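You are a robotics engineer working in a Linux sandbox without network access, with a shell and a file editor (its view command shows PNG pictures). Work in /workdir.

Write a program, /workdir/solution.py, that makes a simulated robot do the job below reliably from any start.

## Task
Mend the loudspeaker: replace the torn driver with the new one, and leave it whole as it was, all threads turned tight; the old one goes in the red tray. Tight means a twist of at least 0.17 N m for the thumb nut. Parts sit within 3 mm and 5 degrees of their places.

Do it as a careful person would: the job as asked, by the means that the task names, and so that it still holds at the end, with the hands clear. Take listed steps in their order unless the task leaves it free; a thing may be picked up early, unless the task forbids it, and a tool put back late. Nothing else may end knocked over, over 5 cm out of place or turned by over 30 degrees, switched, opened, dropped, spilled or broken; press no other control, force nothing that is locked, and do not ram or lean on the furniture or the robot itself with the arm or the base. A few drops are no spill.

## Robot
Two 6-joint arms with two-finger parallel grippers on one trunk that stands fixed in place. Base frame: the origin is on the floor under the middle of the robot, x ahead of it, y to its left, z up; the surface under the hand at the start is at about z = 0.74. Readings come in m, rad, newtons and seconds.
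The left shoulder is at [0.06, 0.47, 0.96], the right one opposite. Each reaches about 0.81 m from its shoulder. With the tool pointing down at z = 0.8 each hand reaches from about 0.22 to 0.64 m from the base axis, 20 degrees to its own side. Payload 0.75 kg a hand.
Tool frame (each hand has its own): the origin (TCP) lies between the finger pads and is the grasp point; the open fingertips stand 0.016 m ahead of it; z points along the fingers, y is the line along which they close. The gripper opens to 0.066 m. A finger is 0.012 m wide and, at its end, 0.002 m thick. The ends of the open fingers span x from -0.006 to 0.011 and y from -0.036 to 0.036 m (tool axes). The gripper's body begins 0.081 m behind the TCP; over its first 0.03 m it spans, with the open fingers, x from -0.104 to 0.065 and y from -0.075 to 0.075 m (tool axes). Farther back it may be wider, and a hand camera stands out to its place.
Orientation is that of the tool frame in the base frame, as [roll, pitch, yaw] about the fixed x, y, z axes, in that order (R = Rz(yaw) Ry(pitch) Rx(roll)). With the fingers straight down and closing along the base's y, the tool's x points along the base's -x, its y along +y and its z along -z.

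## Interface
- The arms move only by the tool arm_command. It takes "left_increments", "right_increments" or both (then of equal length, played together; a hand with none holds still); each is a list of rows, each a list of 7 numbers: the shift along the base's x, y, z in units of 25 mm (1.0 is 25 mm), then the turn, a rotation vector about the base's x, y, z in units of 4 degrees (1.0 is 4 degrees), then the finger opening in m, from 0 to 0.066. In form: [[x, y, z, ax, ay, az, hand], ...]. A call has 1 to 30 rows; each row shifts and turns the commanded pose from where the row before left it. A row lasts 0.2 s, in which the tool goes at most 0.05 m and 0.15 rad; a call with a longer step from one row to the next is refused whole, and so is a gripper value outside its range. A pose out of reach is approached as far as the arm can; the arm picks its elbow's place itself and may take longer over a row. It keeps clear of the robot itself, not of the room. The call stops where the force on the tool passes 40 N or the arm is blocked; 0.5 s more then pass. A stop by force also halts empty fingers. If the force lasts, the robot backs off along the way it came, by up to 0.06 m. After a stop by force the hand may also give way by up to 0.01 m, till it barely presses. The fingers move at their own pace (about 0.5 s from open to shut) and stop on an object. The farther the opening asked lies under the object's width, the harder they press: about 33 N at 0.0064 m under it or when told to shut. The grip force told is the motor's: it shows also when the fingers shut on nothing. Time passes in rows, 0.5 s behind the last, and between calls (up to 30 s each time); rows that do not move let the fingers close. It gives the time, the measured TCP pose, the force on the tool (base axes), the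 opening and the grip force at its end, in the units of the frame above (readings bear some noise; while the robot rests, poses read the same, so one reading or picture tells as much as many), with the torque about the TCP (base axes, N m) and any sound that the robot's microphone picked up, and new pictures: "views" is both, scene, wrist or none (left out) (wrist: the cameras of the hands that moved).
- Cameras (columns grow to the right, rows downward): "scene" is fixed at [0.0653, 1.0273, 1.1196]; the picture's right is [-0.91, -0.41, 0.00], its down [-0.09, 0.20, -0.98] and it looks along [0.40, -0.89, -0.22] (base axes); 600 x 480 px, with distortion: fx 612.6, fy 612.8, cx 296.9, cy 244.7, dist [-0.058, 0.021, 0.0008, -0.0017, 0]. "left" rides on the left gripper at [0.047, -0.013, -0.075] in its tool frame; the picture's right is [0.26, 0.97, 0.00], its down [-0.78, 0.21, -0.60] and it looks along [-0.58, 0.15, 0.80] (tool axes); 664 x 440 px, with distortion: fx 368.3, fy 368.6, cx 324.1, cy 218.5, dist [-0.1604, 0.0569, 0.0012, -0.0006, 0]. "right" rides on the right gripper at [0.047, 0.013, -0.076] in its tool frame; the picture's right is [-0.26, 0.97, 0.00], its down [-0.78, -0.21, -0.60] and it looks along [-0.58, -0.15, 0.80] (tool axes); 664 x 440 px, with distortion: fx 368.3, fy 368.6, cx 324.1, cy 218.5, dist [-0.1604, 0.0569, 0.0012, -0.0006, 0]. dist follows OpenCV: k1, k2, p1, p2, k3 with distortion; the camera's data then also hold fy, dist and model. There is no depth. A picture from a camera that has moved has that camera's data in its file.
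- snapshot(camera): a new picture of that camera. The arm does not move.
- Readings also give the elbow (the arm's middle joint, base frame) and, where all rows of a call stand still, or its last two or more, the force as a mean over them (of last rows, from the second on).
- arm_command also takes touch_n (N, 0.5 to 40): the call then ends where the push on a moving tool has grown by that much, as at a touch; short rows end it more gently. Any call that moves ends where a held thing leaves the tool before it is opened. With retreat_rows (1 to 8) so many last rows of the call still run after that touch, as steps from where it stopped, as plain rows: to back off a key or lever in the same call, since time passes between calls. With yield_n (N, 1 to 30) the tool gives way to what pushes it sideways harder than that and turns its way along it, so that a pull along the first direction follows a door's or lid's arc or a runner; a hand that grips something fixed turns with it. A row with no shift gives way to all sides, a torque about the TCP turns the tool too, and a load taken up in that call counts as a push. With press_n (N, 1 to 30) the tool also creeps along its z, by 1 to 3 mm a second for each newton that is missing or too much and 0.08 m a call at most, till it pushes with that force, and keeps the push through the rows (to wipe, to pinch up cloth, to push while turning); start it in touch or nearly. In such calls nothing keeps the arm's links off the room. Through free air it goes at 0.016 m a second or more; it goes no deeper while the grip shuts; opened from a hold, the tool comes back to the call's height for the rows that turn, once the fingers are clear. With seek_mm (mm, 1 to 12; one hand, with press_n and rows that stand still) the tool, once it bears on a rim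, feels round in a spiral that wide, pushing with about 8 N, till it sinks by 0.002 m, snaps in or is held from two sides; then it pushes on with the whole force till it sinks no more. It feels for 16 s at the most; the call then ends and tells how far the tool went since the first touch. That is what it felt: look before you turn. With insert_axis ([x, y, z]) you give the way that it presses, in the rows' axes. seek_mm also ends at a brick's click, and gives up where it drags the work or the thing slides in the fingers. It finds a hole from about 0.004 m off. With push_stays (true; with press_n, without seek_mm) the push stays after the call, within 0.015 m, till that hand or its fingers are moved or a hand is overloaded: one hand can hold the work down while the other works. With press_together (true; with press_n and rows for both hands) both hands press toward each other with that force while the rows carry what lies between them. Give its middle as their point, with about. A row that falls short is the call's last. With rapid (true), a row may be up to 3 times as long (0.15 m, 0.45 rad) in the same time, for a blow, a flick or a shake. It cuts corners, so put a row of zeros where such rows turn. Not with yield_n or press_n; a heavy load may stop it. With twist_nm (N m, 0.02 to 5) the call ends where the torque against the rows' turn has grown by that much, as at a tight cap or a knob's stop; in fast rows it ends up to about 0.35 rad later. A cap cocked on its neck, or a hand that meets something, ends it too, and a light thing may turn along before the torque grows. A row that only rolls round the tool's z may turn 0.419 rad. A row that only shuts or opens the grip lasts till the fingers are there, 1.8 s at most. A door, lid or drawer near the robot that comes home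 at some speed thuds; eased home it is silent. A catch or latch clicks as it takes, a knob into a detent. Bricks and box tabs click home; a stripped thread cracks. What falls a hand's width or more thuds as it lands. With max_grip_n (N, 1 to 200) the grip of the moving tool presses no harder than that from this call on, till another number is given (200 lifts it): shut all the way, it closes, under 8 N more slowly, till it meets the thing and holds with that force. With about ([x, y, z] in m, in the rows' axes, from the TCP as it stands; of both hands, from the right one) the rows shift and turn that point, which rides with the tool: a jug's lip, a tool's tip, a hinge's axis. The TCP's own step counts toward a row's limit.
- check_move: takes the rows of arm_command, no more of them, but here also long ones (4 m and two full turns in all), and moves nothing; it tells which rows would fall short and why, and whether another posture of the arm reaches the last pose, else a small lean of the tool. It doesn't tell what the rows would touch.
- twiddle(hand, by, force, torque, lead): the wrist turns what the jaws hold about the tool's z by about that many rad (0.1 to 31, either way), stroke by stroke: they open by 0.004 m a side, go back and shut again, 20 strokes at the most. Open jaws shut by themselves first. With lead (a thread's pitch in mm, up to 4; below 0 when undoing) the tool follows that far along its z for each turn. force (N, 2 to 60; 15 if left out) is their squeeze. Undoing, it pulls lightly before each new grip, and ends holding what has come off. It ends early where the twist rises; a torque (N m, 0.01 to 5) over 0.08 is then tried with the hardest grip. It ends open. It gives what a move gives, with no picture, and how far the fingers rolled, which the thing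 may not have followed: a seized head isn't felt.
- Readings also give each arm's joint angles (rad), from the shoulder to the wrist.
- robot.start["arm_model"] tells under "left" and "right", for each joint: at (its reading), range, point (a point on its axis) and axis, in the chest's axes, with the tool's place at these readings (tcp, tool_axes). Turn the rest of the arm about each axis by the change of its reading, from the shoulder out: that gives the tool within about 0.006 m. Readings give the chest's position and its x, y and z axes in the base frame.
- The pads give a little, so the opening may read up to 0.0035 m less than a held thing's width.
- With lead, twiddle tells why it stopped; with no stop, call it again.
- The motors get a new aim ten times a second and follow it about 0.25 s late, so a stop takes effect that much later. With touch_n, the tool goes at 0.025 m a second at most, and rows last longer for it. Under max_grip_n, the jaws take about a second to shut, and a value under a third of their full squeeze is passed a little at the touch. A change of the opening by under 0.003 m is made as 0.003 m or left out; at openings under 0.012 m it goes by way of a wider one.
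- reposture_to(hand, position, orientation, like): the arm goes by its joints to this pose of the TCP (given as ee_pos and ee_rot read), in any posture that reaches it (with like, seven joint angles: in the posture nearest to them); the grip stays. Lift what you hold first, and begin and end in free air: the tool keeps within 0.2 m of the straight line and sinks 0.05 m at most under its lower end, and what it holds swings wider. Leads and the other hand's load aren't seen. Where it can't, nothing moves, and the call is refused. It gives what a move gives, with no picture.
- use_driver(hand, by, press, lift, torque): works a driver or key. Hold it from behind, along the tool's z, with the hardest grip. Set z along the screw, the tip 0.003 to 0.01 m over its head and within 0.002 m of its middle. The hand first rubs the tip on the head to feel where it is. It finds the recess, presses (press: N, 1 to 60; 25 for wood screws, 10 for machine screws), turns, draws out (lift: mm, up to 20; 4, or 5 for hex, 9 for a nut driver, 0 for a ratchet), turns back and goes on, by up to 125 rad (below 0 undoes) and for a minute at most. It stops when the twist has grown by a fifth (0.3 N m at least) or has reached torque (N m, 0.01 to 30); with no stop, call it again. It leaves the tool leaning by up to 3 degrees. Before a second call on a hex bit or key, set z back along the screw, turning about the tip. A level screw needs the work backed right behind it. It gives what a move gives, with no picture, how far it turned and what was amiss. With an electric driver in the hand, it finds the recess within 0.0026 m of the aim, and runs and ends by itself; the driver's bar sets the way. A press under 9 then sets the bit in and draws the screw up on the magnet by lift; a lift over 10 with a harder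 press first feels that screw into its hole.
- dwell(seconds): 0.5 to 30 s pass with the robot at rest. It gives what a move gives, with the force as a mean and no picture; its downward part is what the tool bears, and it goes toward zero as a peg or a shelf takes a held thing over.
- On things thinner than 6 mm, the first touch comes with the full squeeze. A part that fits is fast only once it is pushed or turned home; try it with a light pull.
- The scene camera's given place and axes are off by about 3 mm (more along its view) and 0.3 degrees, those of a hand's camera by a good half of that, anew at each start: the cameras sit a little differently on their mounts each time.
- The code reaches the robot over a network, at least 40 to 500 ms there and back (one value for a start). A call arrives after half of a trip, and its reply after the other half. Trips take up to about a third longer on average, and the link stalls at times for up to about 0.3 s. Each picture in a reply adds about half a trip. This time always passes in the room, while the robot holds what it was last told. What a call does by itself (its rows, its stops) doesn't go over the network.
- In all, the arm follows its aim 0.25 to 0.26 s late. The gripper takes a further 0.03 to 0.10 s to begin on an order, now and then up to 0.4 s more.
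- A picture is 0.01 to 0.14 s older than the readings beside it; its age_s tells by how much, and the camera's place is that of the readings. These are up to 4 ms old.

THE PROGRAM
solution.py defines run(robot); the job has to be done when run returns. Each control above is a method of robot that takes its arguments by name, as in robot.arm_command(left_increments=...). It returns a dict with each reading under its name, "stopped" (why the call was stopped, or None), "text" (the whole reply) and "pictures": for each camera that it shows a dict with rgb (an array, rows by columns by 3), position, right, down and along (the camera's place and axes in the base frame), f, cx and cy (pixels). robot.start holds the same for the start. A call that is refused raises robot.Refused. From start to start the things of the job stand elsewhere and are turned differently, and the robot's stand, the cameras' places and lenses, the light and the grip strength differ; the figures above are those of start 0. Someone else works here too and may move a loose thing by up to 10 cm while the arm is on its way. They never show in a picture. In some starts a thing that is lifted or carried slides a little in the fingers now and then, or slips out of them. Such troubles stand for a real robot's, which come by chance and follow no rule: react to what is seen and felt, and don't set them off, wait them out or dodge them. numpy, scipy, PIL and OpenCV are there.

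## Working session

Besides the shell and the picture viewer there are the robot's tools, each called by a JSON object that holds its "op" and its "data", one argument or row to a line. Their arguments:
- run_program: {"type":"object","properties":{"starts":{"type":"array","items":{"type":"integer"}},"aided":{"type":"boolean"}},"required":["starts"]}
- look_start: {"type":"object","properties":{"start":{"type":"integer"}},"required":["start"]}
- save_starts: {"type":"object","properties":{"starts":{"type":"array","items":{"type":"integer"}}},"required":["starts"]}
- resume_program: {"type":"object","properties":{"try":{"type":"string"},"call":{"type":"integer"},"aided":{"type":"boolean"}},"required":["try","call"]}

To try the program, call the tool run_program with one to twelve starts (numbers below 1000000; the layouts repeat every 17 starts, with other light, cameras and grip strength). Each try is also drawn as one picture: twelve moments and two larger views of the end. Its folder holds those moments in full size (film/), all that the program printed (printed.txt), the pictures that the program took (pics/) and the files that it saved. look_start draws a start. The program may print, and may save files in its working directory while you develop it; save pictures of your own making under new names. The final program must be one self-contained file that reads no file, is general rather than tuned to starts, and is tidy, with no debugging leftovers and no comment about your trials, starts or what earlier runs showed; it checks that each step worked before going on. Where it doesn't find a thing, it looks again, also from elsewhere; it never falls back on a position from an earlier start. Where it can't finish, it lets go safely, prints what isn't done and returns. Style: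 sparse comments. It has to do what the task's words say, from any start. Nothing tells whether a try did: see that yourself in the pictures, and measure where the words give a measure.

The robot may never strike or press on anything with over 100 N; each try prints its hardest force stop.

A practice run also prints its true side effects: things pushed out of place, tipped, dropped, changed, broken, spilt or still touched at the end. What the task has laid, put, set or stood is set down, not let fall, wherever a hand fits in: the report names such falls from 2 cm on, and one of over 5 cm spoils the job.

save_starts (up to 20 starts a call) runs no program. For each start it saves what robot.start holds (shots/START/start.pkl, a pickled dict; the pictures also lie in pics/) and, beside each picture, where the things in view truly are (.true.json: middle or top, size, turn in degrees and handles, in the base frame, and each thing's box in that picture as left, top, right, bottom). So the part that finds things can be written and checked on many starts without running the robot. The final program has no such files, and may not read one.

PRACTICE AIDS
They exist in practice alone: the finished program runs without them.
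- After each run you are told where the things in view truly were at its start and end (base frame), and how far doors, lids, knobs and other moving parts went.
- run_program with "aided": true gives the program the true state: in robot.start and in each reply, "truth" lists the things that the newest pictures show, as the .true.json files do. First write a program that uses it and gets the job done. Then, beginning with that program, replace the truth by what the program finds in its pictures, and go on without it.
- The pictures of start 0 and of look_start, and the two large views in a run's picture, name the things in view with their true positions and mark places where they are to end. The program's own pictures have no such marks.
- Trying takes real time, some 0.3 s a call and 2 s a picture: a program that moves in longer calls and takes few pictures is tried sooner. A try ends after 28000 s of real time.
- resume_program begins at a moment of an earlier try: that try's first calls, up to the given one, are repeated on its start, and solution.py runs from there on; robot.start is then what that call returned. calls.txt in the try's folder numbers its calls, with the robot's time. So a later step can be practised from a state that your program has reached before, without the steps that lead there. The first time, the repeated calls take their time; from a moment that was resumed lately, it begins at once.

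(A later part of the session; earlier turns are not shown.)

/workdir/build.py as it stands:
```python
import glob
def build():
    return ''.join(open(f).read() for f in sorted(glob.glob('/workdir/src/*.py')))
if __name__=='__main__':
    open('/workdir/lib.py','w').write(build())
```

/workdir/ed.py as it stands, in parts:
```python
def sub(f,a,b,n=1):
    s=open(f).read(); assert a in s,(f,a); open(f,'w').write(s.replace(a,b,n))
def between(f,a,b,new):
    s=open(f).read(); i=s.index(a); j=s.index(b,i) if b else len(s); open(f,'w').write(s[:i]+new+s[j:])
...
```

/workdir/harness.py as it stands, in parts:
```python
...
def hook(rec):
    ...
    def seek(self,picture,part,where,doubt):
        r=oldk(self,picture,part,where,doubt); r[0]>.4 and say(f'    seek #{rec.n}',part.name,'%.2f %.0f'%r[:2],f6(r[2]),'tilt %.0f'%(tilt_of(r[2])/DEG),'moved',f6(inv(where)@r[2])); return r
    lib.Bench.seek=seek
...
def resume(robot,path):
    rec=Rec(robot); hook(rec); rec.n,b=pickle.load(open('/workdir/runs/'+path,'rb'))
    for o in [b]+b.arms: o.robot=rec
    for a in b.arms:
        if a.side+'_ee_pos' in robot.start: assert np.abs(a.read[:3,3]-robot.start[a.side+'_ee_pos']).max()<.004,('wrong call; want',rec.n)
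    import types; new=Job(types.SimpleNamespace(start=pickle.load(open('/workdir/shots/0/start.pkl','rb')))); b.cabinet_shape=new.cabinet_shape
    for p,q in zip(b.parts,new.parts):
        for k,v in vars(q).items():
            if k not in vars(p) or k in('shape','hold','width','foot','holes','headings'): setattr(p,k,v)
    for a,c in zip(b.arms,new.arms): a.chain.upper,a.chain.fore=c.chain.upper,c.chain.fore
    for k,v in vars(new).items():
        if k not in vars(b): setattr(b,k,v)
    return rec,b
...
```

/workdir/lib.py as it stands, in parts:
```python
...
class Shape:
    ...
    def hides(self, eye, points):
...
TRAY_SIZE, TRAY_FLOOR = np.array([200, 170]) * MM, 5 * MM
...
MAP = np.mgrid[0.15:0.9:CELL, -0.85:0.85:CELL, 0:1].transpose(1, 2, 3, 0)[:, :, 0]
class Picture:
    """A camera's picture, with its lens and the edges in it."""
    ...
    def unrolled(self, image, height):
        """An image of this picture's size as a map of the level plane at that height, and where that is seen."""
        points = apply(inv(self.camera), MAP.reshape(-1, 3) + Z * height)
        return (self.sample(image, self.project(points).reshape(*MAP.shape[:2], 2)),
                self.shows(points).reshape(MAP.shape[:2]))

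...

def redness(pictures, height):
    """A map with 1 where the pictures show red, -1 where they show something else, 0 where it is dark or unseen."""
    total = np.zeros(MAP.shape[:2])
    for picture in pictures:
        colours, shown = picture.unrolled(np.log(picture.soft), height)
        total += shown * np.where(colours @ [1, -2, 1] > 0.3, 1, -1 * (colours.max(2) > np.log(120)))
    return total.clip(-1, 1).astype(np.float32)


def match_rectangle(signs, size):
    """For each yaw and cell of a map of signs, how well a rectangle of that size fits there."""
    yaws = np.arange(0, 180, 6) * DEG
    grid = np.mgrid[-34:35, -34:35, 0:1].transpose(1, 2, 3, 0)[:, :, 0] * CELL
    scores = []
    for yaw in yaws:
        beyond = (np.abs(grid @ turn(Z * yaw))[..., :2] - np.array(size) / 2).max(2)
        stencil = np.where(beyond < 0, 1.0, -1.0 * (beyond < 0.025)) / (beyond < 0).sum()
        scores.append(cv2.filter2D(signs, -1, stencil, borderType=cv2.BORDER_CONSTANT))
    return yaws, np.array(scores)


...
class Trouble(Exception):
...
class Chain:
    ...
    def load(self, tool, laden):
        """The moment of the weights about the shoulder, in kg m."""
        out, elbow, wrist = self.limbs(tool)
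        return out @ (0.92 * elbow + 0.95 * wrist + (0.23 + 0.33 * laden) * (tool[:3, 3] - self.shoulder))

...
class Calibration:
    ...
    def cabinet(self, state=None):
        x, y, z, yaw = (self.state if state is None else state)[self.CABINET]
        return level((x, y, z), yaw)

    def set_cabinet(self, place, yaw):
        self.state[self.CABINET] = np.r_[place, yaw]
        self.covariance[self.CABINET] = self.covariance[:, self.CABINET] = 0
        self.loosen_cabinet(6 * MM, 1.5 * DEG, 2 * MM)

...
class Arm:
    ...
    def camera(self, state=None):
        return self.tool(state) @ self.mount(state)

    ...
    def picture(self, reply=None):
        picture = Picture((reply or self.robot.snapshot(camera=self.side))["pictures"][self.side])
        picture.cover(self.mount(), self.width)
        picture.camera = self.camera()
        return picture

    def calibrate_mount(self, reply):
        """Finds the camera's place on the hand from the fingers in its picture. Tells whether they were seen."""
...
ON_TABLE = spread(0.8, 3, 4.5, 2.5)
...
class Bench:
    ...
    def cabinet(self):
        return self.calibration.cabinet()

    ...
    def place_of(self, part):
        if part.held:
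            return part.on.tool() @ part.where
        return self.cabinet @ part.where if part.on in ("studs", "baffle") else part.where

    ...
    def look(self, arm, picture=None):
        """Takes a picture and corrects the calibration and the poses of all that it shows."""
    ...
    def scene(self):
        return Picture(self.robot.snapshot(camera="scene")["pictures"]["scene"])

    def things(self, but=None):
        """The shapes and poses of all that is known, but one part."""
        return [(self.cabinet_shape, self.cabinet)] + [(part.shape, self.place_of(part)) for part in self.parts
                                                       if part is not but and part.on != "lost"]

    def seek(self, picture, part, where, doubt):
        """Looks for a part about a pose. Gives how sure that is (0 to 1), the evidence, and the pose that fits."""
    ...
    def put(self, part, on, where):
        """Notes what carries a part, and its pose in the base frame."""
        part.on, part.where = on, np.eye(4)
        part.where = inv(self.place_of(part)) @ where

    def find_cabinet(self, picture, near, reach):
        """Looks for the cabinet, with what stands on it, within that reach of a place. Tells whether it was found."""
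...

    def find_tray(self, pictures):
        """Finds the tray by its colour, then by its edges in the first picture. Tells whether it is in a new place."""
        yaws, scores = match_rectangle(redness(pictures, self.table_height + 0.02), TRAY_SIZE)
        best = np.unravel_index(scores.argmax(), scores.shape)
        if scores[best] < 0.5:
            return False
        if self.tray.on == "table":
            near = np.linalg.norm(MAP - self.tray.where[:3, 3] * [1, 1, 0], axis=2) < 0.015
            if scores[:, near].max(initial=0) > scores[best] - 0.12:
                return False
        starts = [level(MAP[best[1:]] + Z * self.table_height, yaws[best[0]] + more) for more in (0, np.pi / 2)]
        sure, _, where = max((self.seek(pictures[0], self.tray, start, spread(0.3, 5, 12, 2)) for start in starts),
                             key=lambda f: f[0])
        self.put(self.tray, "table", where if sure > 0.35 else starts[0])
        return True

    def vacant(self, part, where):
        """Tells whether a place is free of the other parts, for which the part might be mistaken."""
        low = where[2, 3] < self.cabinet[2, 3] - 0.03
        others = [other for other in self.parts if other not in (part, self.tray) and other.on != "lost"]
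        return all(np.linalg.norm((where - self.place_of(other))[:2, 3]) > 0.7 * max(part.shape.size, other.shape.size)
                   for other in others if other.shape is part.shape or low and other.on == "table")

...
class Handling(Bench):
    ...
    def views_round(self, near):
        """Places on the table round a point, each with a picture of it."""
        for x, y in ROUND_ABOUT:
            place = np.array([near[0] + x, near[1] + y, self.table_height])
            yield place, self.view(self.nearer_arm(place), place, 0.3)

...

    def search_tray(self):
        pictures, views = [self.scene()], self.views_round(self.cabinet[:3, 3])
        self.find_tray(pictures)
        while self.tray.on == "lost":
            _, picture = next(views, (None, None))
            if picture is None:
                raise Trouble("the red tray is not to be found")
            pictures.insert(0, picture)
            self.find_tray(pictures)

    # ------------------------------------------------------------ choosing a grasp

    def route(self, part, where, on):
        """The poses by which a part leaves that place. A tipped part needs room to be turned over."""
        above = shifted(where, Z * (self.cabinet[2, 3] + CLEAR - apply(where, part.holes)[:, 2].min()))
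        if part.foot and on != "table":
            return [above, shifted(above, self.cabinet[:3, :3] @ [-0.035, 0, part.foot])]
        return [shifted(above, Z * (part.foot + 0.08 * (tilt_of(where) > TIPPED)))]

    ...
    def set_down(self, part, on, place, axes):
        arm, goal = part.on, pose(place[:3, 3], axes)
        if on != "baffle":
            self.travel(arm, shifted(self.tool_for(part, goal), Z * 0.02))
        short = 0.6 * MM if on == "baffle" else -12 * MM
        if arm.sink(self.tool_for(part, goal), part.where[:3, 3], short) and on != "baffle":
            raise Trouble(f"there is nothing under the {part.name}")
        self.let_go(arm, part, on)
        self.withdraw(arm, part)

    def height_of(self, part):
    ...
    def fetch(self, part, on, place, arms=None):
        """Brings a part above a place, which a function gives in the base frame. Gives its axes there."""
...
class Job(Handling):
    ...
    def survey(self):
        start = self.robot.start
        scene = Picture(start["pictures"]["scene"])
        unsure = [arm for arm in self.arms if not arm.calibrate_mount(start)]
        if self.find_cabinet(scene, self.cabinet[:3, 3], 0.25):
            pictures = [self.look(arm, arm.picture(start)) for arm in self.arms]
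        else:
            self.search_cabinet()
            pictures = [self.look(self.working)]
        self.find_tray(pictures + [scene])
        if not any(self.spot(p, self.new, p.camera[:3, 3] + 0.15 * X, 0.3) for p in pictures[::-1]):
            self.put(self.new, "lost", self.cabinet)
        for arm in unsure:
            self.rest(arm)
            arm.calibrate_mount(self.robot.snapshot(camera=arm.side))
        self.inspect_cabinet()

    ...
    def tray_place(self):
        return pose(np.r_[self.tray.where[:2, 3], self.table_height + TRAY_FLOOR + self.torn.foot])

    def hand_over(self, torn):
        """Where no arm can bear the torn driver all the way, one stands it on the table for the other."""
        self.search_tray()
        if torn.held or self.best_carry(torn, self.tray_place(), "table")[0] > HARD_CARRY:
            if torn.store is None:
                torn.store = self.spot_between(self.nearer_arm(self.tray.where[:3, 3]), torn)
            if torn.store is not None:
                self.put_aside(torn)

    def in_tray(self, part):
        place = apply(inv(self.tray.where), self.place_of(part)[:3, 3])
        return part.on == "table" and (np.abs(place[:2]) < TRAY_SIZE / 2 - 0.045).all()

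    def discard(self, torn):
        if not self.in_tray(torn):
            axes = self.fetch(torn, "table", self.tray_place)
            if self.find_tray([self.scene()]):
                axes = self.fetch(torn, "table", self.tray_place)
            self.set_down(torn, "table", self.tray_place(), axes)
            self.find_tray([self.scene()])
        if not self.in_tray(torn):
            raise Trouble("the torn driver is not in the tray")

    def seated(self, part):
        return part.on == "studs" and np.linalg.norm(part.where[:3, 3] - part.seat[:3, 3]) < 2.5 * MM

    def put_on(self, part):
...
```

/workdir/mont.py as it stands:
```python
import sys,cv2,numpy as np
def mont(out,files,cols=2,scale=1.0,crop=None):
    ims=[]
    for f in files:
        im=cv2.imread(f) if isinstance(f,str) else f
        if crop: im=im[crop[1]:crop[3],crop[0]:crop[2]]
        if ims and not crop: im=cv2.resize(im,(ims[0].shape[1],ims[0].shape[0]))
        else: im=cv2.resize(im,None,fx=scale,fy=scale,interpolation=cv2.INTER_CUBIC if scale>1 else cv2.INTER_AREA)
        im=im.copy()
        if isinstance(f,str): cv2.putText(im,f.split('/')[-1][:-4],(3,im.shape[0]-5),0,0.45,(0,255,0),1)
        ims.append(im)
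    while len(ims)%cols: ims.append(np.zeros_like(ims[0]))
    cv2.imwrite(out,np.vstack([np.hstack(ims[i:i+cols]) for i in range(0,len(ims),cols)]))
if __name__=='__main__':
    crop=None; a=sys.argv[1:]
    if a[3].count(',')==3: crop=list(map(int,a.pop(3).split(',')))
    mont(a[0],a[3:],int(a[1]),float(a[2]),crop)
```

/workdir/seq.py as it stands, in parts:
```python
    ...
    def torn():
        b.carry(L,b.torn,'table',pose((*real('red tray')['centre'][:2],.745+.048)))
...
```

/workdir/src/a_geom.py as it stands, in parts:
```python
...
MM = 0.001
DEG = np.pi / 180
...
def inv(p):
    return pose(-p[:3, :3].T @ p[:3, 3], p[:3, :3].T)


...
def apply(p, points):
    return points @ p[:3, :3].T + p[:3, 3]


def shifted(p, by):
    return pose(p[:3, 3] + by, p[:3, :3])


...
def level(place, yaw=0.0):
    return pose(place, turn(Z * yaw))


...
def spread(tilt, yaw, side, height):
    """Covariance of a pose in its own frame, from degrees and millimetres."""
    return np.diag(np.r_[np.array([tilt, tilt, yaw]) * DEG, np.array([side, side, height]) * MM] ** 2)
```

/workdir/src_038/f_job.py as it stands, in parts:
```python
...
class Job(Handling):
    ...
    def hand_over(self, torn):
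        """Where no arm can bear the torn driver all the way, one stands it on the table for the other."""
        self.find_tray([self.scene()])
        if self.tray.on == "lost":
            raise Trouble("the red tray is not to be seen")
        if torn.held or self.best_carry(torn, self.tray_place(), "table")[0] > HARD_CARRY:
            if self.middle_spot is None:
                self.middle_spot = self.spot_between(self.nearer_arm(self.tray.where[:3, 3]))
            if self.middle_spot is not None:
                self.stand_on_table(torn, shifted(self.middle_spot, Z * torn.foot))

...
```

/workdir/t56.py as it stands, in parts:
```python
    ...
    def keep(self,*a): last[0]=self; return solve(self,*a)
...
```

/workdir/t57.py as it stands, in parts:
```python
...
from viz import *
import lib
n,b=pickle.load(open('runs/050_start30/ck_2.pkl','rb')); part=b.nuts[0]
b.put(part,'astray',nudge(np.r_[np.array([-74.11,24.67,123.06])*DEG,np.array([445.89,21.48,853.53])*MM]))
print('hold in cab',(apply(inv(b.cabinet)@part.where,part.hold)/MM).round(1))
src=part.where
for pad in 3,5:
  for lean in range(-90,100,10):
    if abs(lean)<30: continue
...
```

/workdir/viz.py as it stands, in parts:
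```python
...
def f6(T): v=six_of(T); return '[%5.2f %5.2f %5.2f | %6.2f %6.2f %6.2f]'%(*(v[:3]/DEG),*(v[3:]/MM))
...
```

```bash
cd /workdir; P=runs/054_start80/pics; python3 mont.py v/m.png 3 0.8 $P/000_scene.png $P/223_scene.png $P/244_scene.png $P/254_scene.png $P/000_left.png $P/252_left.png; cat $P/223_scene.json; ls $P | head -8
```

```text
{"position": [-0.3711, 0.7374, 1.8916], "right": [-0.6186, -0.7857, 0.0], "down": [-0.5453, 0.4293, -0.72], "along": [0.5657, -0.4454, -0.694], "f": 612.6, "cx": 296.9, "cy": 244.7, "fy": 612.8, "dist": [-0.058, 0.021, 0.0008, -0.0017, 0], "model": "radial", "age_s": 0.054}000_left.json
000_left.png
000_right.json
000_right.png
000_scene.json
000_scene.png
005_right.json
005_right.png
```

View /workdir/v/m.png

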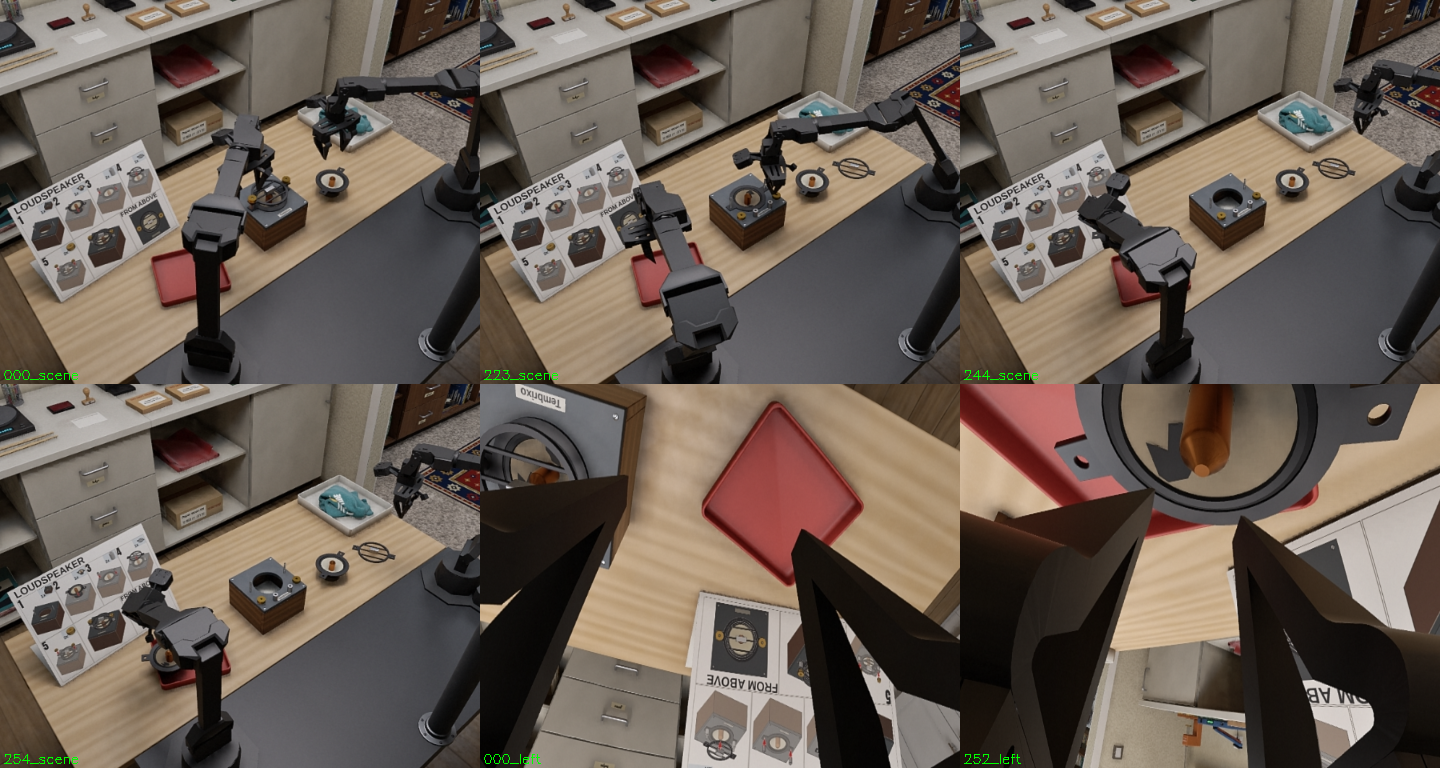

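```bash
cd /workdir; cat > t61.py <<'E'
import json,types,sys
from viz import *
def pic(path):
    d=json.load(open(path+'.json')); d['rgb']=cv2.imread(path+'.png')[:,:,::-1]; return Picture(d)
b=Job(types.SimpleNamespace(start=pickle.load(open('shots/0/start.pkl','rb'))))
b.calibration.set_cabinet(np.array([.412,0,.85]),0)
for n in '000','223','244','254':
    p=pic(f'runs/054_start80/pics/{n}_scene')
    b.put(b.tray,'table',level((.389,.311,.74),-110*DEG))
    yaws,scores=match_rectangle(redness([p],.76),TRAY_SIZE)
    near = np.linalg.norm(MAP - b.tray.where[:3, 3] * [1, 1, 0], axis=2) < 0.015
    old=b.seek(p,b.tray,b.tray.where,spread(.3,2,3,2))
    print(n,'best %.2f near %.2f'%(scores.max(),scores[:,near].max()),'old fit %.2f %.0f'%old[:2],b.find_tray([p]),f6(b.tray.where),'%.2f %.0f'%b.seek(p,b.tray,b.tray.where,spread(.3,2,3,2))[:2])
E
python3 t61.py; for d in runs/053_*; do echo $d; awk '/===== 8 discard/,/CHECKPOINT 8/' $d/log.txt | grep -a "look #\|TRUTH red\|TRUTH torn\|seek" | sed 's/jump \[.*\] //' | cut -c1-120 | tail -5; done
```

```text
000 best 0.94 near 0.94 old fit 0.47 27 False [-0.00 -0.00 -110.00 | 389.00 311.00 740.00] 0.47 27
223 best 0.60 near 0.44 old fit 0.41 14 True [ 0.00  0.00  0.00 | 405.00 370.00 740.00] 0.14 -40
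244 best 0.49 near 0.40 old fit 0.39 12 False [-0.00 -0.00 -110.00 | 389.00 311.00 740.00] 0.39 12
254 best 0.48 near 0.35 old fit 0.35 2 False [-0.00 -0.00 -110.00 | 389.00 311.00 740.00] 0.35 2
runs/053_start59
  look #317 l 2.2s cab 0.38/42 td:0.64/870 
  look #319 l 2.6s cab 0.46/24 td:0.65/870 rt:0.15/106 
  look #326 l 2.6s cab 0.00/0 td:0.69/698 rt:0.34/340
     TRUTH torn driver [0.466, 0.234, 0.779] -77.0 0
     TRUTH red tray [0.471, 0.215, 0.754] -73.0 0
runs/053_start60
  look #218 l 2.5s cab 0.60/160 td:0.54/924 
  look #221 l 2.6s cab 0.00/0 td:0.54/923 
  look #230 l 2.2s cab 0.00/0 td:0.71/812 rt:0.57/162
     TRUTH torn driver [0.446, 0.315, 0.779] -44.0 0
     TRUTH red tray [0.448, 0.308, 0.754] -100.0 0
runs/053_start61
  look #197 l 2.4s cab 0.65/89 rn:0.69/62 td:0.63/727 
  look #200 l 2.3s cab 0.32/27 td:0.60/727 rt:0.07/119 
  look #209 l 2.2s cab 0.00/0 gg:0.74/107 td:0.68/635 rt:0.48/308
     TRUTH torn driver [0.389, 0.35, 0.779] -61.0 0
     TRUTH red tray [0.389, 0.35, 0.754] -70.0 0
runs/053_start62
  look #199 l 3.0s cab 0.58/175 td:0.51/981 nd:0.79/166 
  look #203 l 2.8s cab 0.01/77 ln:0.03/25 ls:0.00/10 td:0.56/980 
  look #211 l 2.6s cab 0.62/183 ln:0.70/33 td:0.68/828 rt:0.50/117
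     TRUTH torn driver [0.348, 0.233, 0.779] -135.0 0
     TRUTH red tray [0.353, 0.231, 0.754] -84.0 0
runs/053_start63
  look #211 l 2.7s cab 0.58/141 td:0.62/895 
  look #214 l 2.6s cab 0.00/0 td:0.61/896 rt:0.15/19 
  look #223 l 2.5s cab 0.00/0 td:0.72/814 rt:0.50/262
     TRUTH torn driver [0.393, 0.31, 0.779] -45.0 0
     TRUTH red tray [0.389, 0.312, 0.754] -110.0 0
runs/053_start64
  look #207 l 2.2s cab 0.00/0 td:0.73/866 rt:0.55/223
    seek #209 red tray 0.41 6 [ 0.06 -0.04 -9.93 | 404.40 262.55 740.99] tilt 0 moved [ 0.06 -0.04 -9.93 |  19.40  12.55
    seek #209 red tray 0.52 24 [ 0.01  0.17 80.66 | 391.36 280.24 739.66] tilt 0 moved [ 0.12  0.11 -9.34 |  30.24  -6.3
     TRUTH torn driver [0.381, 0.284, 0.779] -45.0 0
     TRUTH red tray [0.383, 0.28, 0.754] -100.0 0
runs/053_start65
    seek #222 torn driver 0.48 132 [-0.26  0.08 30.21 | 413.04 228.32 954.26] tilt 0 moved [ 0.00  0.00  0.00 |  -0.00  
  look #230 l 2.2s cab 0.84/14 td:0.66/850 rt:0.52/142
    seek #232 red tray 0.53 24 [ 0.21 -0.06 82.35 | 416.96 234.34 741.00] tilt 0 moved [ 0.10 -0.17 -7.65 | -45.66  -1.9
     TRUTH torn driver [0.411, 0.232, 0.779] -60.0 0
     TRUTH red tray [0.415, 0.228, 0.754] -99.0 0
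runs/053_start66
  look #224 l 2.1s cab 0.65/155 td:0.64/887 
  look #228 l 2.8s cab 0.59/26 td:0.65/885 
  look #236 l 2.7s cab 0.67/67 td:0.74/858 rt:0.62/203
     TRUTH torn driver [0.411, 0.351, 0.779] -120.0 0
     TRUTH red tray [0.409, 0.359, 0.754] -76.0 0
runs/053_start67
  look #200 l 3.3s cab 0.59/133 rs:0.69/5 td:0.62/796 nd:0.74/309 
  look #203 l 3.1s cab 0.51/48 ls:0.11/29 td:0.60/794 rt:0.15/134 
  look #211 l 2.9s cab 0.75/3 gg:0.81/104 td:0.72/660 rt:0.53/308
     TRUTH torn driver [0.419, 0.393, 0.779] -60.0 0
     TRUTH red tray [0.422, 0.39, 0.754] -72.0 0
runs/053_start68
  look #211 l 2.3s cab 0.58/170 td:0.63/914 
  look #214 l 2.7s cab 0.00/0 td:0.62/925 
  look #222 l 2.2s cab 0.00/0 td:0.71/848 rt:0.59/201
     TRUTH torn driver [0.403, 0.32, 0.779] -46.0 0
     TRUTH red tray [0.394, 0.319, 0.754] -109.0 0
runs/053_start69
    seek #250 torn driver 0.48 130 [ 0.61  0.71 -3.92 | 471.03 -40.00 908.36] tilt 1 moved [ 0.00  0.00  0.00 |  -0.00  
  look #254 l 2.8s cab 0.23/53 ln:0.09/4 rs:0.72/17 td:0.52/947 
  look #262 l 2.8s cab 0.60/94 td:0.67/822 rt:0.49/131
     TRUTH torn driver [0.416, 0.256, 0.779] -121.0 0
     TRUTH red tray [0.409, 0.248, 0.754] -99.0 0
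runs/053_start70
  look #200 l 2.9s cab 0.61/141 td:0.63/906 
  look #204 l 2.7s cab 0.39/56 td:0.60/915 rt:0.20/26 
  look #213 l 2.6s cab 0.61/212 td:0.73/798 rt:0.60/215
     TRUTH torn driver [0.362, 0.295, 0.779] -136.0 0
     TRUTH red tray [0.362, 0.295, 0.754] -100.0 0
```

```bash
cd /workdir; P=runs/054_start80/pics; Q=runs/054_start76/pics; python3 mont.py v/m.png 2 1.0 $P/239_left.png $P/243_left.png $Q/685_right.png $(ls $Q/*right.png | awk -F/ '{n=substr($NF,1,3)+0; if(n<560) l=$0} END{print l}'); grep -c . runs/054_start76/calls.txt; ls $Q | grep png | tail -50 | tr '\n' ' '
```

```text
638
467_right.png 469_right.png 473_right.png 483_right.png 487_right.png 489_right.png 491_right.png 493_right.png 496_right.png 498_right.png 500_right.png 505_right.png 507_right.png 509_right.png 522_right.png 538_right.png 541_right.png 550_right.png 553_right.png 557_right.png 562_right.png 567_right.png 569_right.png 571_right.png 573_right.png 576_right.png 579_right.png 582_right.png 585_right.png 588_right.png 591_right.png 595_right.png 597_right.png 599_right.png 602_right.png 604_right.png 608_right.png 611_right.png 613_right.png 616_right.png 619_right.png 625_right.png 631_right.png 635_right.png 637_right.png 644_right.png 652_right.png 660_right.png 672_right.png 685_right.png 
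```

View /workdir/v/m.png

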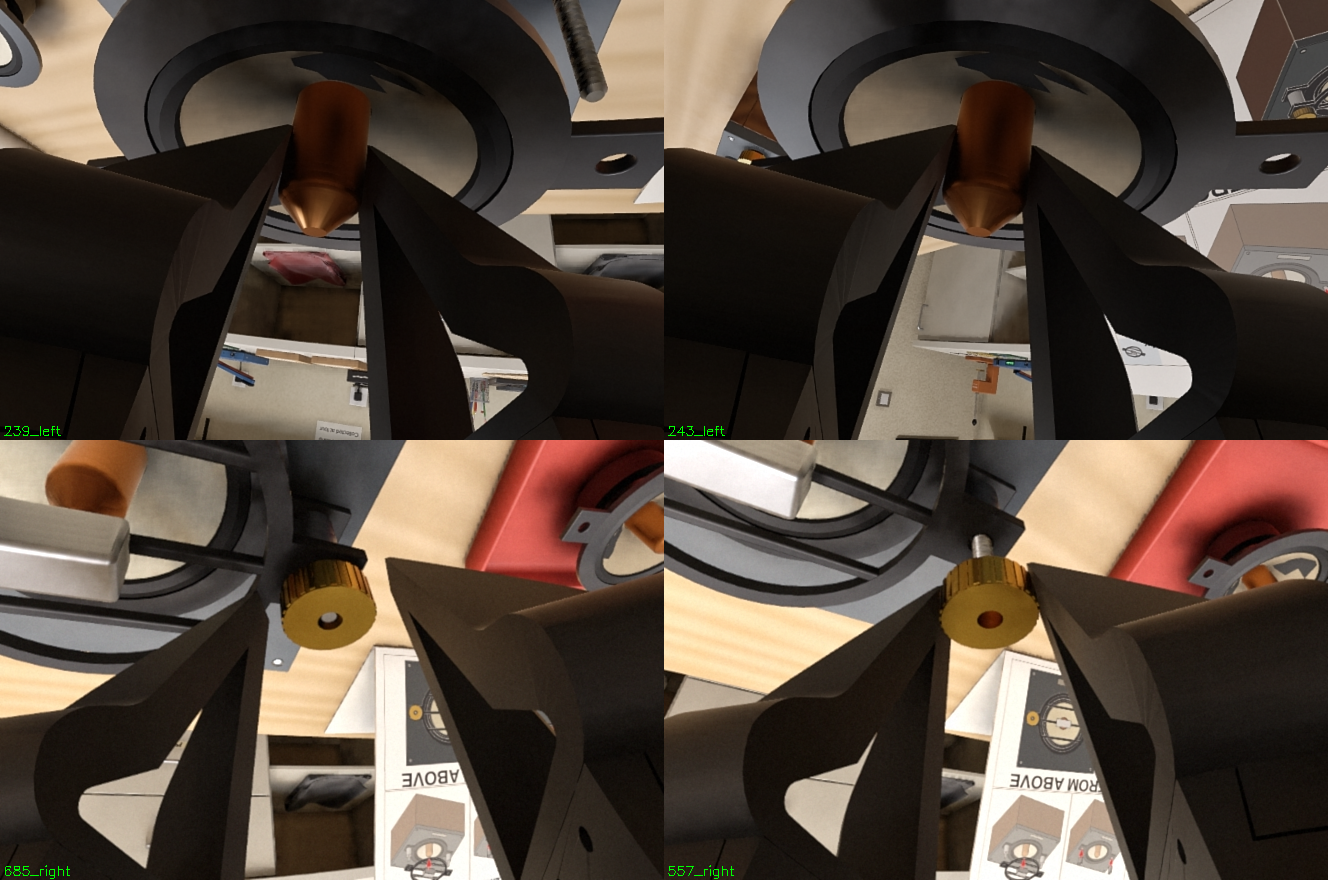

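```bash
cd /workdir; cp -r src src_054; cat ed.py; for d in runs/043_* runs/044_* runs/053_*; do for k in "2 take_off_guard" "7 hand_over" "8 discard"; do awk -v k="===== $k" 'index($0,k){on=1} /CHECKPOINT/{on=0} on&&/sink (False|True)/{l=$0} END{if(l) print k, l}' $d/log.txt; done; done | sed 's/[][]/ /g' | awk '{print $3,$5,$NF}' | sort -k1,1 -k3,3n | awk '{a[$1]=a[$1]" "$3} END{for(k in a) print k,a[k]}'; ls shots | tr '\n' ' '
```

```text
def sub(f,a,b,n=1):
    s=open(f).read(); assert a in s,(f,a); open(f,'w').write(s.replace(a,b,n))
def between(f,a,b,new):
    s=open(f).read(); i=s.index(a); j=s.index(b,i) if b else len(s); open(f,'w').write(s[:i]+new+s[j:])
A,B,C,D,E,J=['src/'+n for n in('a_geom.py','b_shapes.py','c_vision.py','d_arm.py','e_bench.py','f_job.py')]
hand_over  1.9
take_off_guard  -4.6 -1.8 -1.8 -1.6 -1.4 -1.4 -1.4 -1.3 -1.1 -0.9 -0.8 -0.5 -0.5 -0.4 -0.3 -0.1 -0.1 0. 0.1 0.5 0.8 1.1 1.2 1.3 1.7 1.7 1.7 2. 2.1 2.2 2.5 2.5 2.7 2.9
discard  -4.1 -2.7 -2.4 -2. -1.2 -0.8 -0.6 -0.2 -0.1 0. 0. 0.4
0 1 10 11 12 13 14 15 16 2 3 4 5 6 7 8 9 
```

```bash
cd /workdir; Q=runs/054_start76/pics; python3 mont.py v/m.png 2 1.0 $Q/538_right.png $Q/541_right.png
```

```text
(no output)
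```

View /workdir/v/m.png

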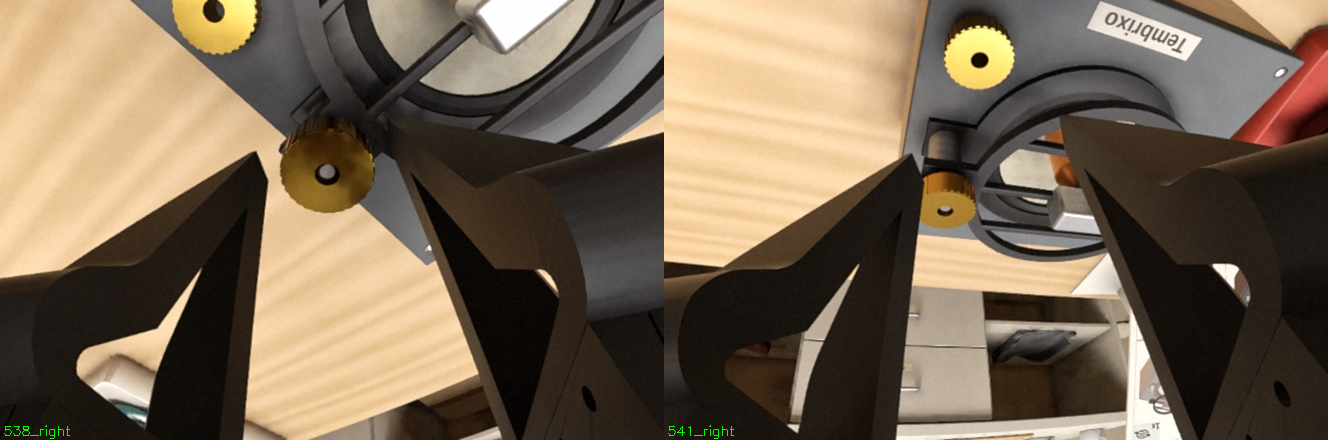

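```bash
cd /workdir; cat > e2.py <<'EOF'
from ed import *
between(C,'def redness(','def match_rectangle','''def redness(picture, height):
    """A map with 1 where the picture shows red, -1 where it shows something else, 0 where it is dark or unseen."""
    colours, shown = picture.unrolled(np.log(picture.soft), height)
    return np.float32(shown * np.where(colours @ [1, -2, 1] > 0.3, 1, -1 * (colours.max(2) > np.log(120))))


''')
between(E,'    def find_tray(','    def vacant','''    def find_tray(self, picture):
        """Fits the tray's edges where it was and where the picture is red. Tells whether it was found."""
        yaws, scores = match_rectangle(redness(picture, self.table_height + 0.02), TRAY_SIZE)
        best = np.unravel_index(scores.argmax(), scores.shape)
        red = level(MAP[best[1:]] + Z * self.table_height, yaws[best[0]])
        found = [self.seek(picture, self.tray, red @ level((0, 0, 0), yaw), spread(0.3, 5, 12, 2))
                 for yaw in (0, np.pi / 2) if scores[best] > 0.3]
        if self.tray.on == "table":
            sure, evidence, where = self.seek(picture, self.tray, self.tray.where, ON_TABLE)
            found.append((sure, evidence + 10, where))
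        sure, _, where = max(found, key=lambda f: f[1], default=(0, 0, None))
        if sure > 0.35:
            self.put(self.tray, "table", where)
        return sure > 0.35

''')
between(J,'    def search_tray(','    # ------------------------------------------------------------ choosing','''    def search_tray(self):
        near = (self.cabinet if self.tray.on == "lost" else self.tray.where)[:3, 3]
        if not any(self.find_tray(picture) for _, picture in self.views_round(near)):
            raise Trouble("the red tray is not to be found")

''')
sub(J,'''        self.find_tray(pictures + [scene])
''','''        for picture in [scene] + pictures:
            self.find_tray(picture)
''')
sub(J,'''        self.search_tray()
        if torn.held or self.best_carry''','''        if self.tray.on == "lost":
            self.search_tray()
        if torn.held or self.best_carry''')
between(J,'    def discard(','    def seated','''    def discard(self, torn):
        if not torn.held:
            self.search_tray()
        if not self.in_tray(torn):
            axes, before = self.fetch(torn, "table", self.tray_place), self.tray.where
            if self.find_tray(self.scene()) and np.linalg.norm((self.tray.where - before)[:2, 3]) > 0.015:
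                axes = self.fetch(torn, "table", self.tray_place)
            self.set_down(torn, "table", self.tray_place(), axes)
            self.search_tray()
        if not self.in_tray(torn):
            raise Trouble("the torn driver is not in the tray")

''')
sub(J,'''            raise Trouble(f"there is nothing under the {part.name}")
''','''            raise Trouble(f"there is nothing under the {part.name}")
        if self.place_of(part)[2, 3] > goal[2, 3] + 15 * MM:
            raise Trouble(f"the {part.name} is held up above its place")
''')
EOF
python3 e2.py; python3 build.py; cat > t62.py <<'E'
# tray finding on all recorded runs: survey pictures, scene pictures on the way
import json,types,sys,glob
from viz import *
from multiprocessing import Pool
def load(d):
    f=open(d+'/rec.pkl','rb'); recs=[]
    try:
        while True: recs.append(pickle.load(f))
    except EOFError: pass
    return recs
def dec(r): return dict(r,pictures={c:dict(p,rgb=cv2.imdecode(p['rgb'],1)) for c,p in r['pictures'].items()})
def one(d):
    cv2.setNumThreads(1)
    recs=load(d); start=dec(recs[0][2])
    tr=[t for t in start['truth'] if t['name']=='red tray' and 'centre' in t]
    tr=np.array((tr[0]['centre'] if tr else next(t['top'] for t in start['truth'] if t['name']=='red tray' and 'top' in t))[:2])
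    b=Job(types.SimpleNamespace(start=start)); scene=Picture(start['pictures']['scene'])
    for a in b.arms: a.calibrate_mount(start)
    b.find_cabinet(scene,b.cabinet[:3,3],.25); pics=[b.look(a,a.picture(start)) for a in b.arms]
    out=d[5:]
    def err(): return '%2.0f'%(np.linalg.norm(b.tray.where[:2,3]-tr)/MM) if b.tray.on=='table' else '--'
    for p in [scene]+pics: out+=' %d:%s'%(b.find_tray(p),err())
    out+=' |'; keep=b.tray.on,b.tray.where
    ps=[Picture(dec(r)['pictures']['scene']) for n,k,r in recs[1:] if 'scene' in r['pictures']][:2]
    for p in ps:
        b.tray.on,b.tray.where=keep; out+=' %d:%s'%(b.find_tray(p),err())
    out+=' | moved 8cm:'
    for p in ps[1:]:
        for by in X,Y,-Y:
            b.tray.on,b.tray.where=keep[0],shifted(keep[1],by*.08); out+=' %d:%s'%(b.find_tray(p),err())
    return out
if __name__=='__main__':
    ds=sorted(glob.glob('runs/043_*')+glob.glob('runs/044_*')+glob.glob('runs/053_*'))
    with Pool(4) as P:
        for o in P.imap(one,ds): print(o,flush=True)
E
nproc; OMP_NUM_THREADS=1 OPENBLAS_NUM_THREADS=1 timeout 560 python3 t62.py
```

```text
2
043_start26 1:17 1: 2 1:312 | 1:17 1:16 | moved 8cm: 1:16 1:16 1:16
043_start27 1: 6 1: 7 0: 7 | 1: 7 1: 6 | moved 8cm: 1: 6 1: 6 1: 6
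043_start30 1: 4 1: 4 1:11 | | moved 8cm:
043_start35 1: 4 1: 8 1:10 | 1: 1 1: 2 | moved 8cm: 1: 2 1: 2 1: 2
043_start39 1: 2 1:10 0:10 | 1: 1 1: 9 | moved 8cm: 1:10 1:10 1:10
043_start40 1:18 1: 6 1:11 | 1: 8 1: 9 | moved 8cm: 1:12 1:12 1:12
043_start41 1:11 1: 8 1:10 | 1:11 1:11 | moved 8cm: 1:11 1:11 1:11
043_start42 1: 3 1: 9 1: 7 | 1: 5 1: 4 | moved 8cm: 1: 3 1: 3 1: 3
043_start43 1:11 1: 1 1: 5 | 1:13 1:13 | moved 8cm: 1:11 1:11 1:11
043_start44 1:11 1:10 1:12 | 1: 5 1: 4 | moved 8cm: 1: 8 1: 8 1: 8
043_start45 1: 2 1: 5 0: 5 | 1: 2 1: 2 | moved 8cm: 1: 2 1: 2 1: 2
043_start46 1: 4 1:23 1:23 | 1: 4 1: 5 | moved 8cm: 1: 5 1: 5 1: 5
044_start47 1:17 1: 7 1: 5 | 1: 8 1: 8 | moved 8cm: 1:17 1:17 1:17
044_start48 1:13 1: 2 1: 3 | 1:12 1:10 | moved 8cm: 1:11 1:11 1:11
044_start49 1: 9 1: 4 0: 4 | 1: 9 1: 9 | moved 8cm: 1: 9 1: 9 1: 9
044_start50 1:14 1: 6 0: 6 | 1:13 1:13 | moved 8cm: 1:14 1:14 1:14
044_start51 1:17 1: 5 0: 5 | 1:17 | moved 8cm:
044_start52 1:26 1:11 0:11 | 1:26 1:26 | moved 8cm: 1:26 1:26 1:26
044_start53 1:13 1: 3 1: 8 | 1:13 1:13 | moved 8cm: 1:13 1:13 1:13
044_start54 1: 7 1: 6 0: 6 | 1: 6 1: 4 | moved 8cm: 1:70 1: 7 1: 7
044_start55 1: 8 1: 7 1: 8 | 0: 8 0: 8 | moved 8cm: 0:87 0:85 0:75
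044_start56 1:19 1: 6 0: 6 | 1: 3 | moved 8cm:
044_start57 1: 6 1: 6 1:11 | 1: 6 | moved 8cm:
044_start58 1: 5 1:11 1:15 | 1: 5 1: 5 | moved 8cm: 1: 5 1: 5 1: 5
053_start59 1:19 1:31 0:31 | 1:19 1:19 | moved 8cm: 1:19 1:19 1:19
053_start60 1: 7 1: 7 1:298 | 1: 7 1: 7 | moved 8cm: 1: 7 1: 7 1: 7
053_start61 1: 3 1: 6 0: 6 | 1: 5 1: 4 | moved 8cm: 1: 4 1: 4 1: 4
053_start62 1: 3 1: 4 1: 6 | 1: 6 1: 5 | moved 8cm: 1: 1 1: 1 1: 1
053_start63 1:10 1:10 0:10 | 1:14 1:14 | moved 8cm: 1:11 1:11 1:11
053_start64 1:10 1: 4 1:11 | 1:11 1:10 | moved 8cm: 1:10 1:10 1:10
053_start65 1: 2 1: 3 1: 9 | 1: 8 1: 2 | moved 8cm: 1: 7 1: 7 1: 7
053_start66 1:21 1:10 1: 4 | 1: 9 1:13 | moved 8cm: 1:21 1:21 1:21
053_start67 1: 8 1: 3 0: 3 | 1: 8 1: 8 | moved 8cm: 1: 8 1: 8 1: 8
053_start68 1: 5 1: 9 1:15 | 1: 8 1: 7 | moved 8cm: 1: 5 1: 5 1: 5
053_start69 1: 3 1:10 0:10 | 1: 6 1: 6 | moved 8cm: 1: 3 1: 3 1: 3
053_start70 1:13 1: 2 1: 3 | 1:13 1:13 | moved 8cm: 1:13 1:13 1:13
```

```bash
cd /workdir; cat > e2.py <<'EOF'
from ed import *
between(C,'def redness(','def match_rectangle','''def redness(picture, height, things):
    """A map with 1 where the picture shows red, -1 where it shows something else, 0 where it is dark or unseen."""
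    colours, shown = picture.unrolled(np.log(picture.soft), height)
    for shape, where in things:
        back = inv(where)
        shown[shown] = ~shape.hides(apply(back, picture.camera[:3, 3]), apply(back, MAP[shown] + Z * height))
    return np.float32(shown * np.where(colours @ [1, -2, 1] > 0.3, 1, -1 * (colours.max(2) > np.log(120))))


''')
sub(E,'''        yaws, scores = match_rectangle(redness(picture, self.table_height + 0.02), TRAY_SIZE)
''','''        signs = redness(picture, self.table_height + 0.02, self.things(but=self.tray))
        yaws, scores = match_rectangle(signs, TRAY_SIZE)
''')
sub(E,'scores[best] > 0.3]','scores[best] > 0.45]')
sub('t62.py',"def one(d):\n","import lib\nS=[];om=lib.match_rectangle\ndef mr(*a):\n    r=om(*a); S.append(r[1].max()); return r\nlib.match_rectangle=mr\ndef one(d):\n")
sub('t62.py',"    def err(): return '%2.0f'%(np.linalg.norm(b.tray.where[:2,3]-tr)/MM) if b.tray.on=='table' else '--'","    def err(): return ('%2.0f'%(np.linalg.norm(b.tray.where[:2,3]-tr)/MM) if b.tray.on=='table' else '--')+'(%.1f)'%S[-1]")
sub('t62.py','Pool(4)','Pool(2)')
EOF
python3 e2.py; python3 build.py; OMP_NUM_THREADS=1 OPENBLAS_NUM_THREADS=1 timeout 570 python3 t62.py; python3 - <<'E'
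s=open('/workdir/t61.py').read()
s=s.replace("    yaws,scores=match_rectangle(redness([p],.76),TRAY_SIZE)","    yaws,scores=match_rectangle(redness(p,.76,[]),TRAY_SIZE)").replace("b.find_tray([p])","b.find_tray(p)")
open('/workdir/t61.py','w').write(s)
E
```

```text
043_start26 1:17(1.2) 1: 2(1.0) 0: 2(0.4) | 1:10(1.2) 1:16(1.2) | moved 8cm: 1:16(1.2) 1:16(1.2) 1:16(1.2)
043_start27 1: 6(1.4) 1: 7(1.3) 0: 7(0.3) | 1: 7(1.4) 1: 6(1.4) | moved 8cm: 1: 6(1.4) 1: 6(1.4) 1: 6(1.4)
043_start30 1: 4(1.3) 1: 4(1.3) 1:11(0.3) | | moved 8cm:
043_start35 1: 4(1.4) 1: 8(1.3) 1:10(0.4) | 1: 1(1.4) 1: 2(1.4) | moved 8cm: 1: 2(1.4) 1: 2(1.4) 1: 2(1.4)
043_start39 1: 2(1.3) 1:10(1.3) 0:10(0.3) | 1: 1(1.3) 1: 9(1.2) | moved 8cm: 1:10(1.2) 1:10(1.2) 1:10(1.2)
043_start40 1:18(0.7) 1: 6(1.2) 1:11(0.4) | 1: 8(1.5) 1: 9(1.2) | moved 8cm: 1:12(1.2) 1:12(1.2) 1:12(1.2)
043_start41 1:11(1.3) 1: 8(1.2) 1:10(0.4) | 1:11(1.3) 1:11(1.3) | moved 8cm: 1:11(1.3) 1:11(1.3) 1:11(1.3)
043_start42 1: 3(1.5) 1: 9(1.3) 1: 7(0.4) | 1: 5(1.0) 1: 4(1.3) | moved 8cm: 1: 3(1.3) 1: 3(1.3) 1: 3(1.3)
043_start43 1:11(1.3) 1: 1(1.0) 1: 5(0.4) | 1:13(1.3) 1:13(1.3) | moved 8cm: 1:11(1.3) 1:11(1.3) 1:11(1.3)
043_start44 1:11(1.4) 1:10(1.3) 1:12(0.4) | 1: 5(1.4) 1: 4(1.4) | moved 8cm: 1: 8(1.4) 1: 8(1.4) 1: 8(1.4)
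043_start45 1: 2(1.4) 1: 5(1.4) 0: 5(0.3) | 1: 2(1.4) 1: 2(1.4) | moved 8cm: 1: 2(1.4) 1: 2(1.4) 1: 2(1.4)
043_start46 1: 4(1.2) 1:23(1.1) 1:23(0.3) | 1: 4(1.2) 1: 5(1.2) | moved 8cm: 1: 5(1.2) 1: 5(1.2) 1: 5(1.2)
044_start47 1:17(1.2) 1: 7(1.4) 1: 5(0.6) | 1: 8(1.2) 1: 8(1.2) | moved 8cm: 1:17(1.2) 1:17(1.2) 1:17(1.2)
044_start48 1:13(1.4) 1: 2(1.3) 1: 3(0.3) | 1:12(1.4) 1:10(1.2) | moved 8cm: 1:11(1.2) 1:11(1.2) 1:11(1.2)
044_start49 1: 9(1.3) 1: 4(1.3) 0: 4(0.4) | 1: 9(1.3) 1: 9(1.3) | moved 8cm: 1: 9(1.3) 1: 9(1.3) 1: 9(1.3)
044_start50 1:14(1.5) 1: 6(1.3) 0: 6(0.4) | 1:13(1.5) 1:13(1.5) | moved 8cm: 1:14(1.5) 1:14(1.5) 1:14(1.5)
044_start51 1:17(1.2) 1: 5(1.1) 0: 5(0.3) | 1:17(1.2) | moved 8cm:
044_start52 1:26(1.2) 1:11(1.3) 0:11(0.3) | 1:26(1.2) 1:26(1.2) | moved 8cm: 1:26(1.2) 1:26(1.2) 1:26(1.2)
044_start53 1:13(1.3) 1: 3(1.2) 1: 8(0.4) | 1:13(1.3) 1:13(1.3) | moved 8cm: 1:13(1.3) 1:13(1.3) 1:13(1.3)
044_start54 1: 7(1.2) 1: 6(1.3) 0: 6(0.3) | 1: 6(1.2) 1: 4(1.2) | moved 8cm: 1:70(1.2) 1: 7(1.2) 1: 7(1.2)
044_start55 1: 8(1.0) 1: 7(1.3) 1: 8(0.3) | 0: 8(0.5) 0: 8(0.7) | moved 8cm: 0:87(0.7) 0:85(0.7) 0:75(0.7)
044_start56 1:19(1.0) 1: 6(1.3) 0: 6(0.3) | 1: 3(1.0) | moved 8cm:
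044_start57 1: 6(1.2) 1: 6(1.1) 1:11(0.3) | 1: 6(1.2) | moved 8cm:
044_start58 1: 5(1.4) 1:11(1.2) 1:15(0.4) | 1: 5(1.4) 1: 5(1.4) | moved 8cm: 1: 5(1.4) 1: 5(1.4) 1: 5(1.4)
053_start59 1:19(1.3) 1:31(1.3) 0:31(0.3) | 1:19(1.3) 1:19(1.3) | moved 8cm: 1:19(1.3) 1:19(1.3) 1:19(1.3)
053_start60 1: 7(1.4) 1: 7(1.0) 0: 7(0.4) | 1: 8(1.4) 1: 8(1.3) | moved 8cm: 1: 7(1.3) 1: 7(1.3) 1: 7(1.3)
053_start61 1: 3(1.3) 1: 6(1.2) 0: 6(0.3) | 1: 5(1.3) 1: 4(1.3) | moved 8cm: 1: 4(1.3) 1: 4(1.3) 1: 4(1.3)
053_start62 1: 3(1.4) 1: 4(1.2) 1: 6(0.3) | 1: 6(1.4) 1: 5(1.4) | moved 8cm: 1: 1(1.4) 1: 1(1.4) 1: 1(1.4)
053_start63 1:10(1.2) 1:10(1.2) 0:10(0.3) | 1:14(1.2) 1:14(1.2) | moved 8cm: 1:11(1.2) 1:11(1.2) 1:11(1.2)
053_start64 1:10(1.3) 1: 4(1.2) 1:11(0.6) | 1:11(1.3) 1:10(1.3) | moved 8cm: 1:10(1.3) 1:10(1.3) 1:10(1.3)
053_start65 1: 2(1.2) 1: 3(1.3) 1: 9(0.4) | 1: 8(1.2) 1: 2(1.2) | moved 8cm: 1: 7(1.2) 1: 7(1.2) 1: 7(1.2)
053_start66 1:21(1.2) 1:10(1.3) 1: 4(0.4) | 1: 9(1.2) 1:13(1.2) | moved 8cm: 1:21(1.2) 1:21(1.2) 1:21(1.2)
053_start67 1: 8(1.5) 1: 3(1.3) 0: 3(0.4) | 1: 8(1.5) 1: 8(1.4) | moved 8cm: 1: 8(1.4) 1: 8(1.4) 1: 8(1.4)
053_start68 1: 5(1.3) 1: 9(1.2) 1:15(0.4) | 1: 8(1.3) 1: 7(1.3) | moved 8cm: 1: 5(1.3) 1: 5(1.3) 1: 5(1.3)
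053_start69 1: 3(1.4) 1:10(1.3) 0:10(0.3) | 1: 6(1.0) 1: 6(1.3) | moved 8cm: 1: 3(1.3) 1: 3(1.3) 1: 3(1.3)
053_start70 1:13(1.3) 1: 2(1.4) 1: 3(0.3) | 1:13(1.3) 1:13(1.3) | moved 8cm: 1:13(1.3) 1:13(1.3) 1:13(1.3)
```

```bash
cd /workdir; python3 t61.py
```

```text
000 best 0.94 near 0.94 old fit 0.47 27 True [-0.22  0.02 -110.58 | 391.19 313.43 738.59] 0.48 30
223 best 0.60 near 0.44 old fit 0.41 14 True [ 0.25 -0.42 -110.09 | 387.39 314.70 738.91] 0.42 18
244 best 0.49 near 0.40 old fit 0.39 12 True [-0.39 -0.35 -109.78 | 391.33 312.31 740.09] 0.40 14
254 best 0.48 near 0.35 old fit 0.35 2 True [ 0.19 -0.28 -110.86 | 393.29 312.07 739.89] 0.37 7
```

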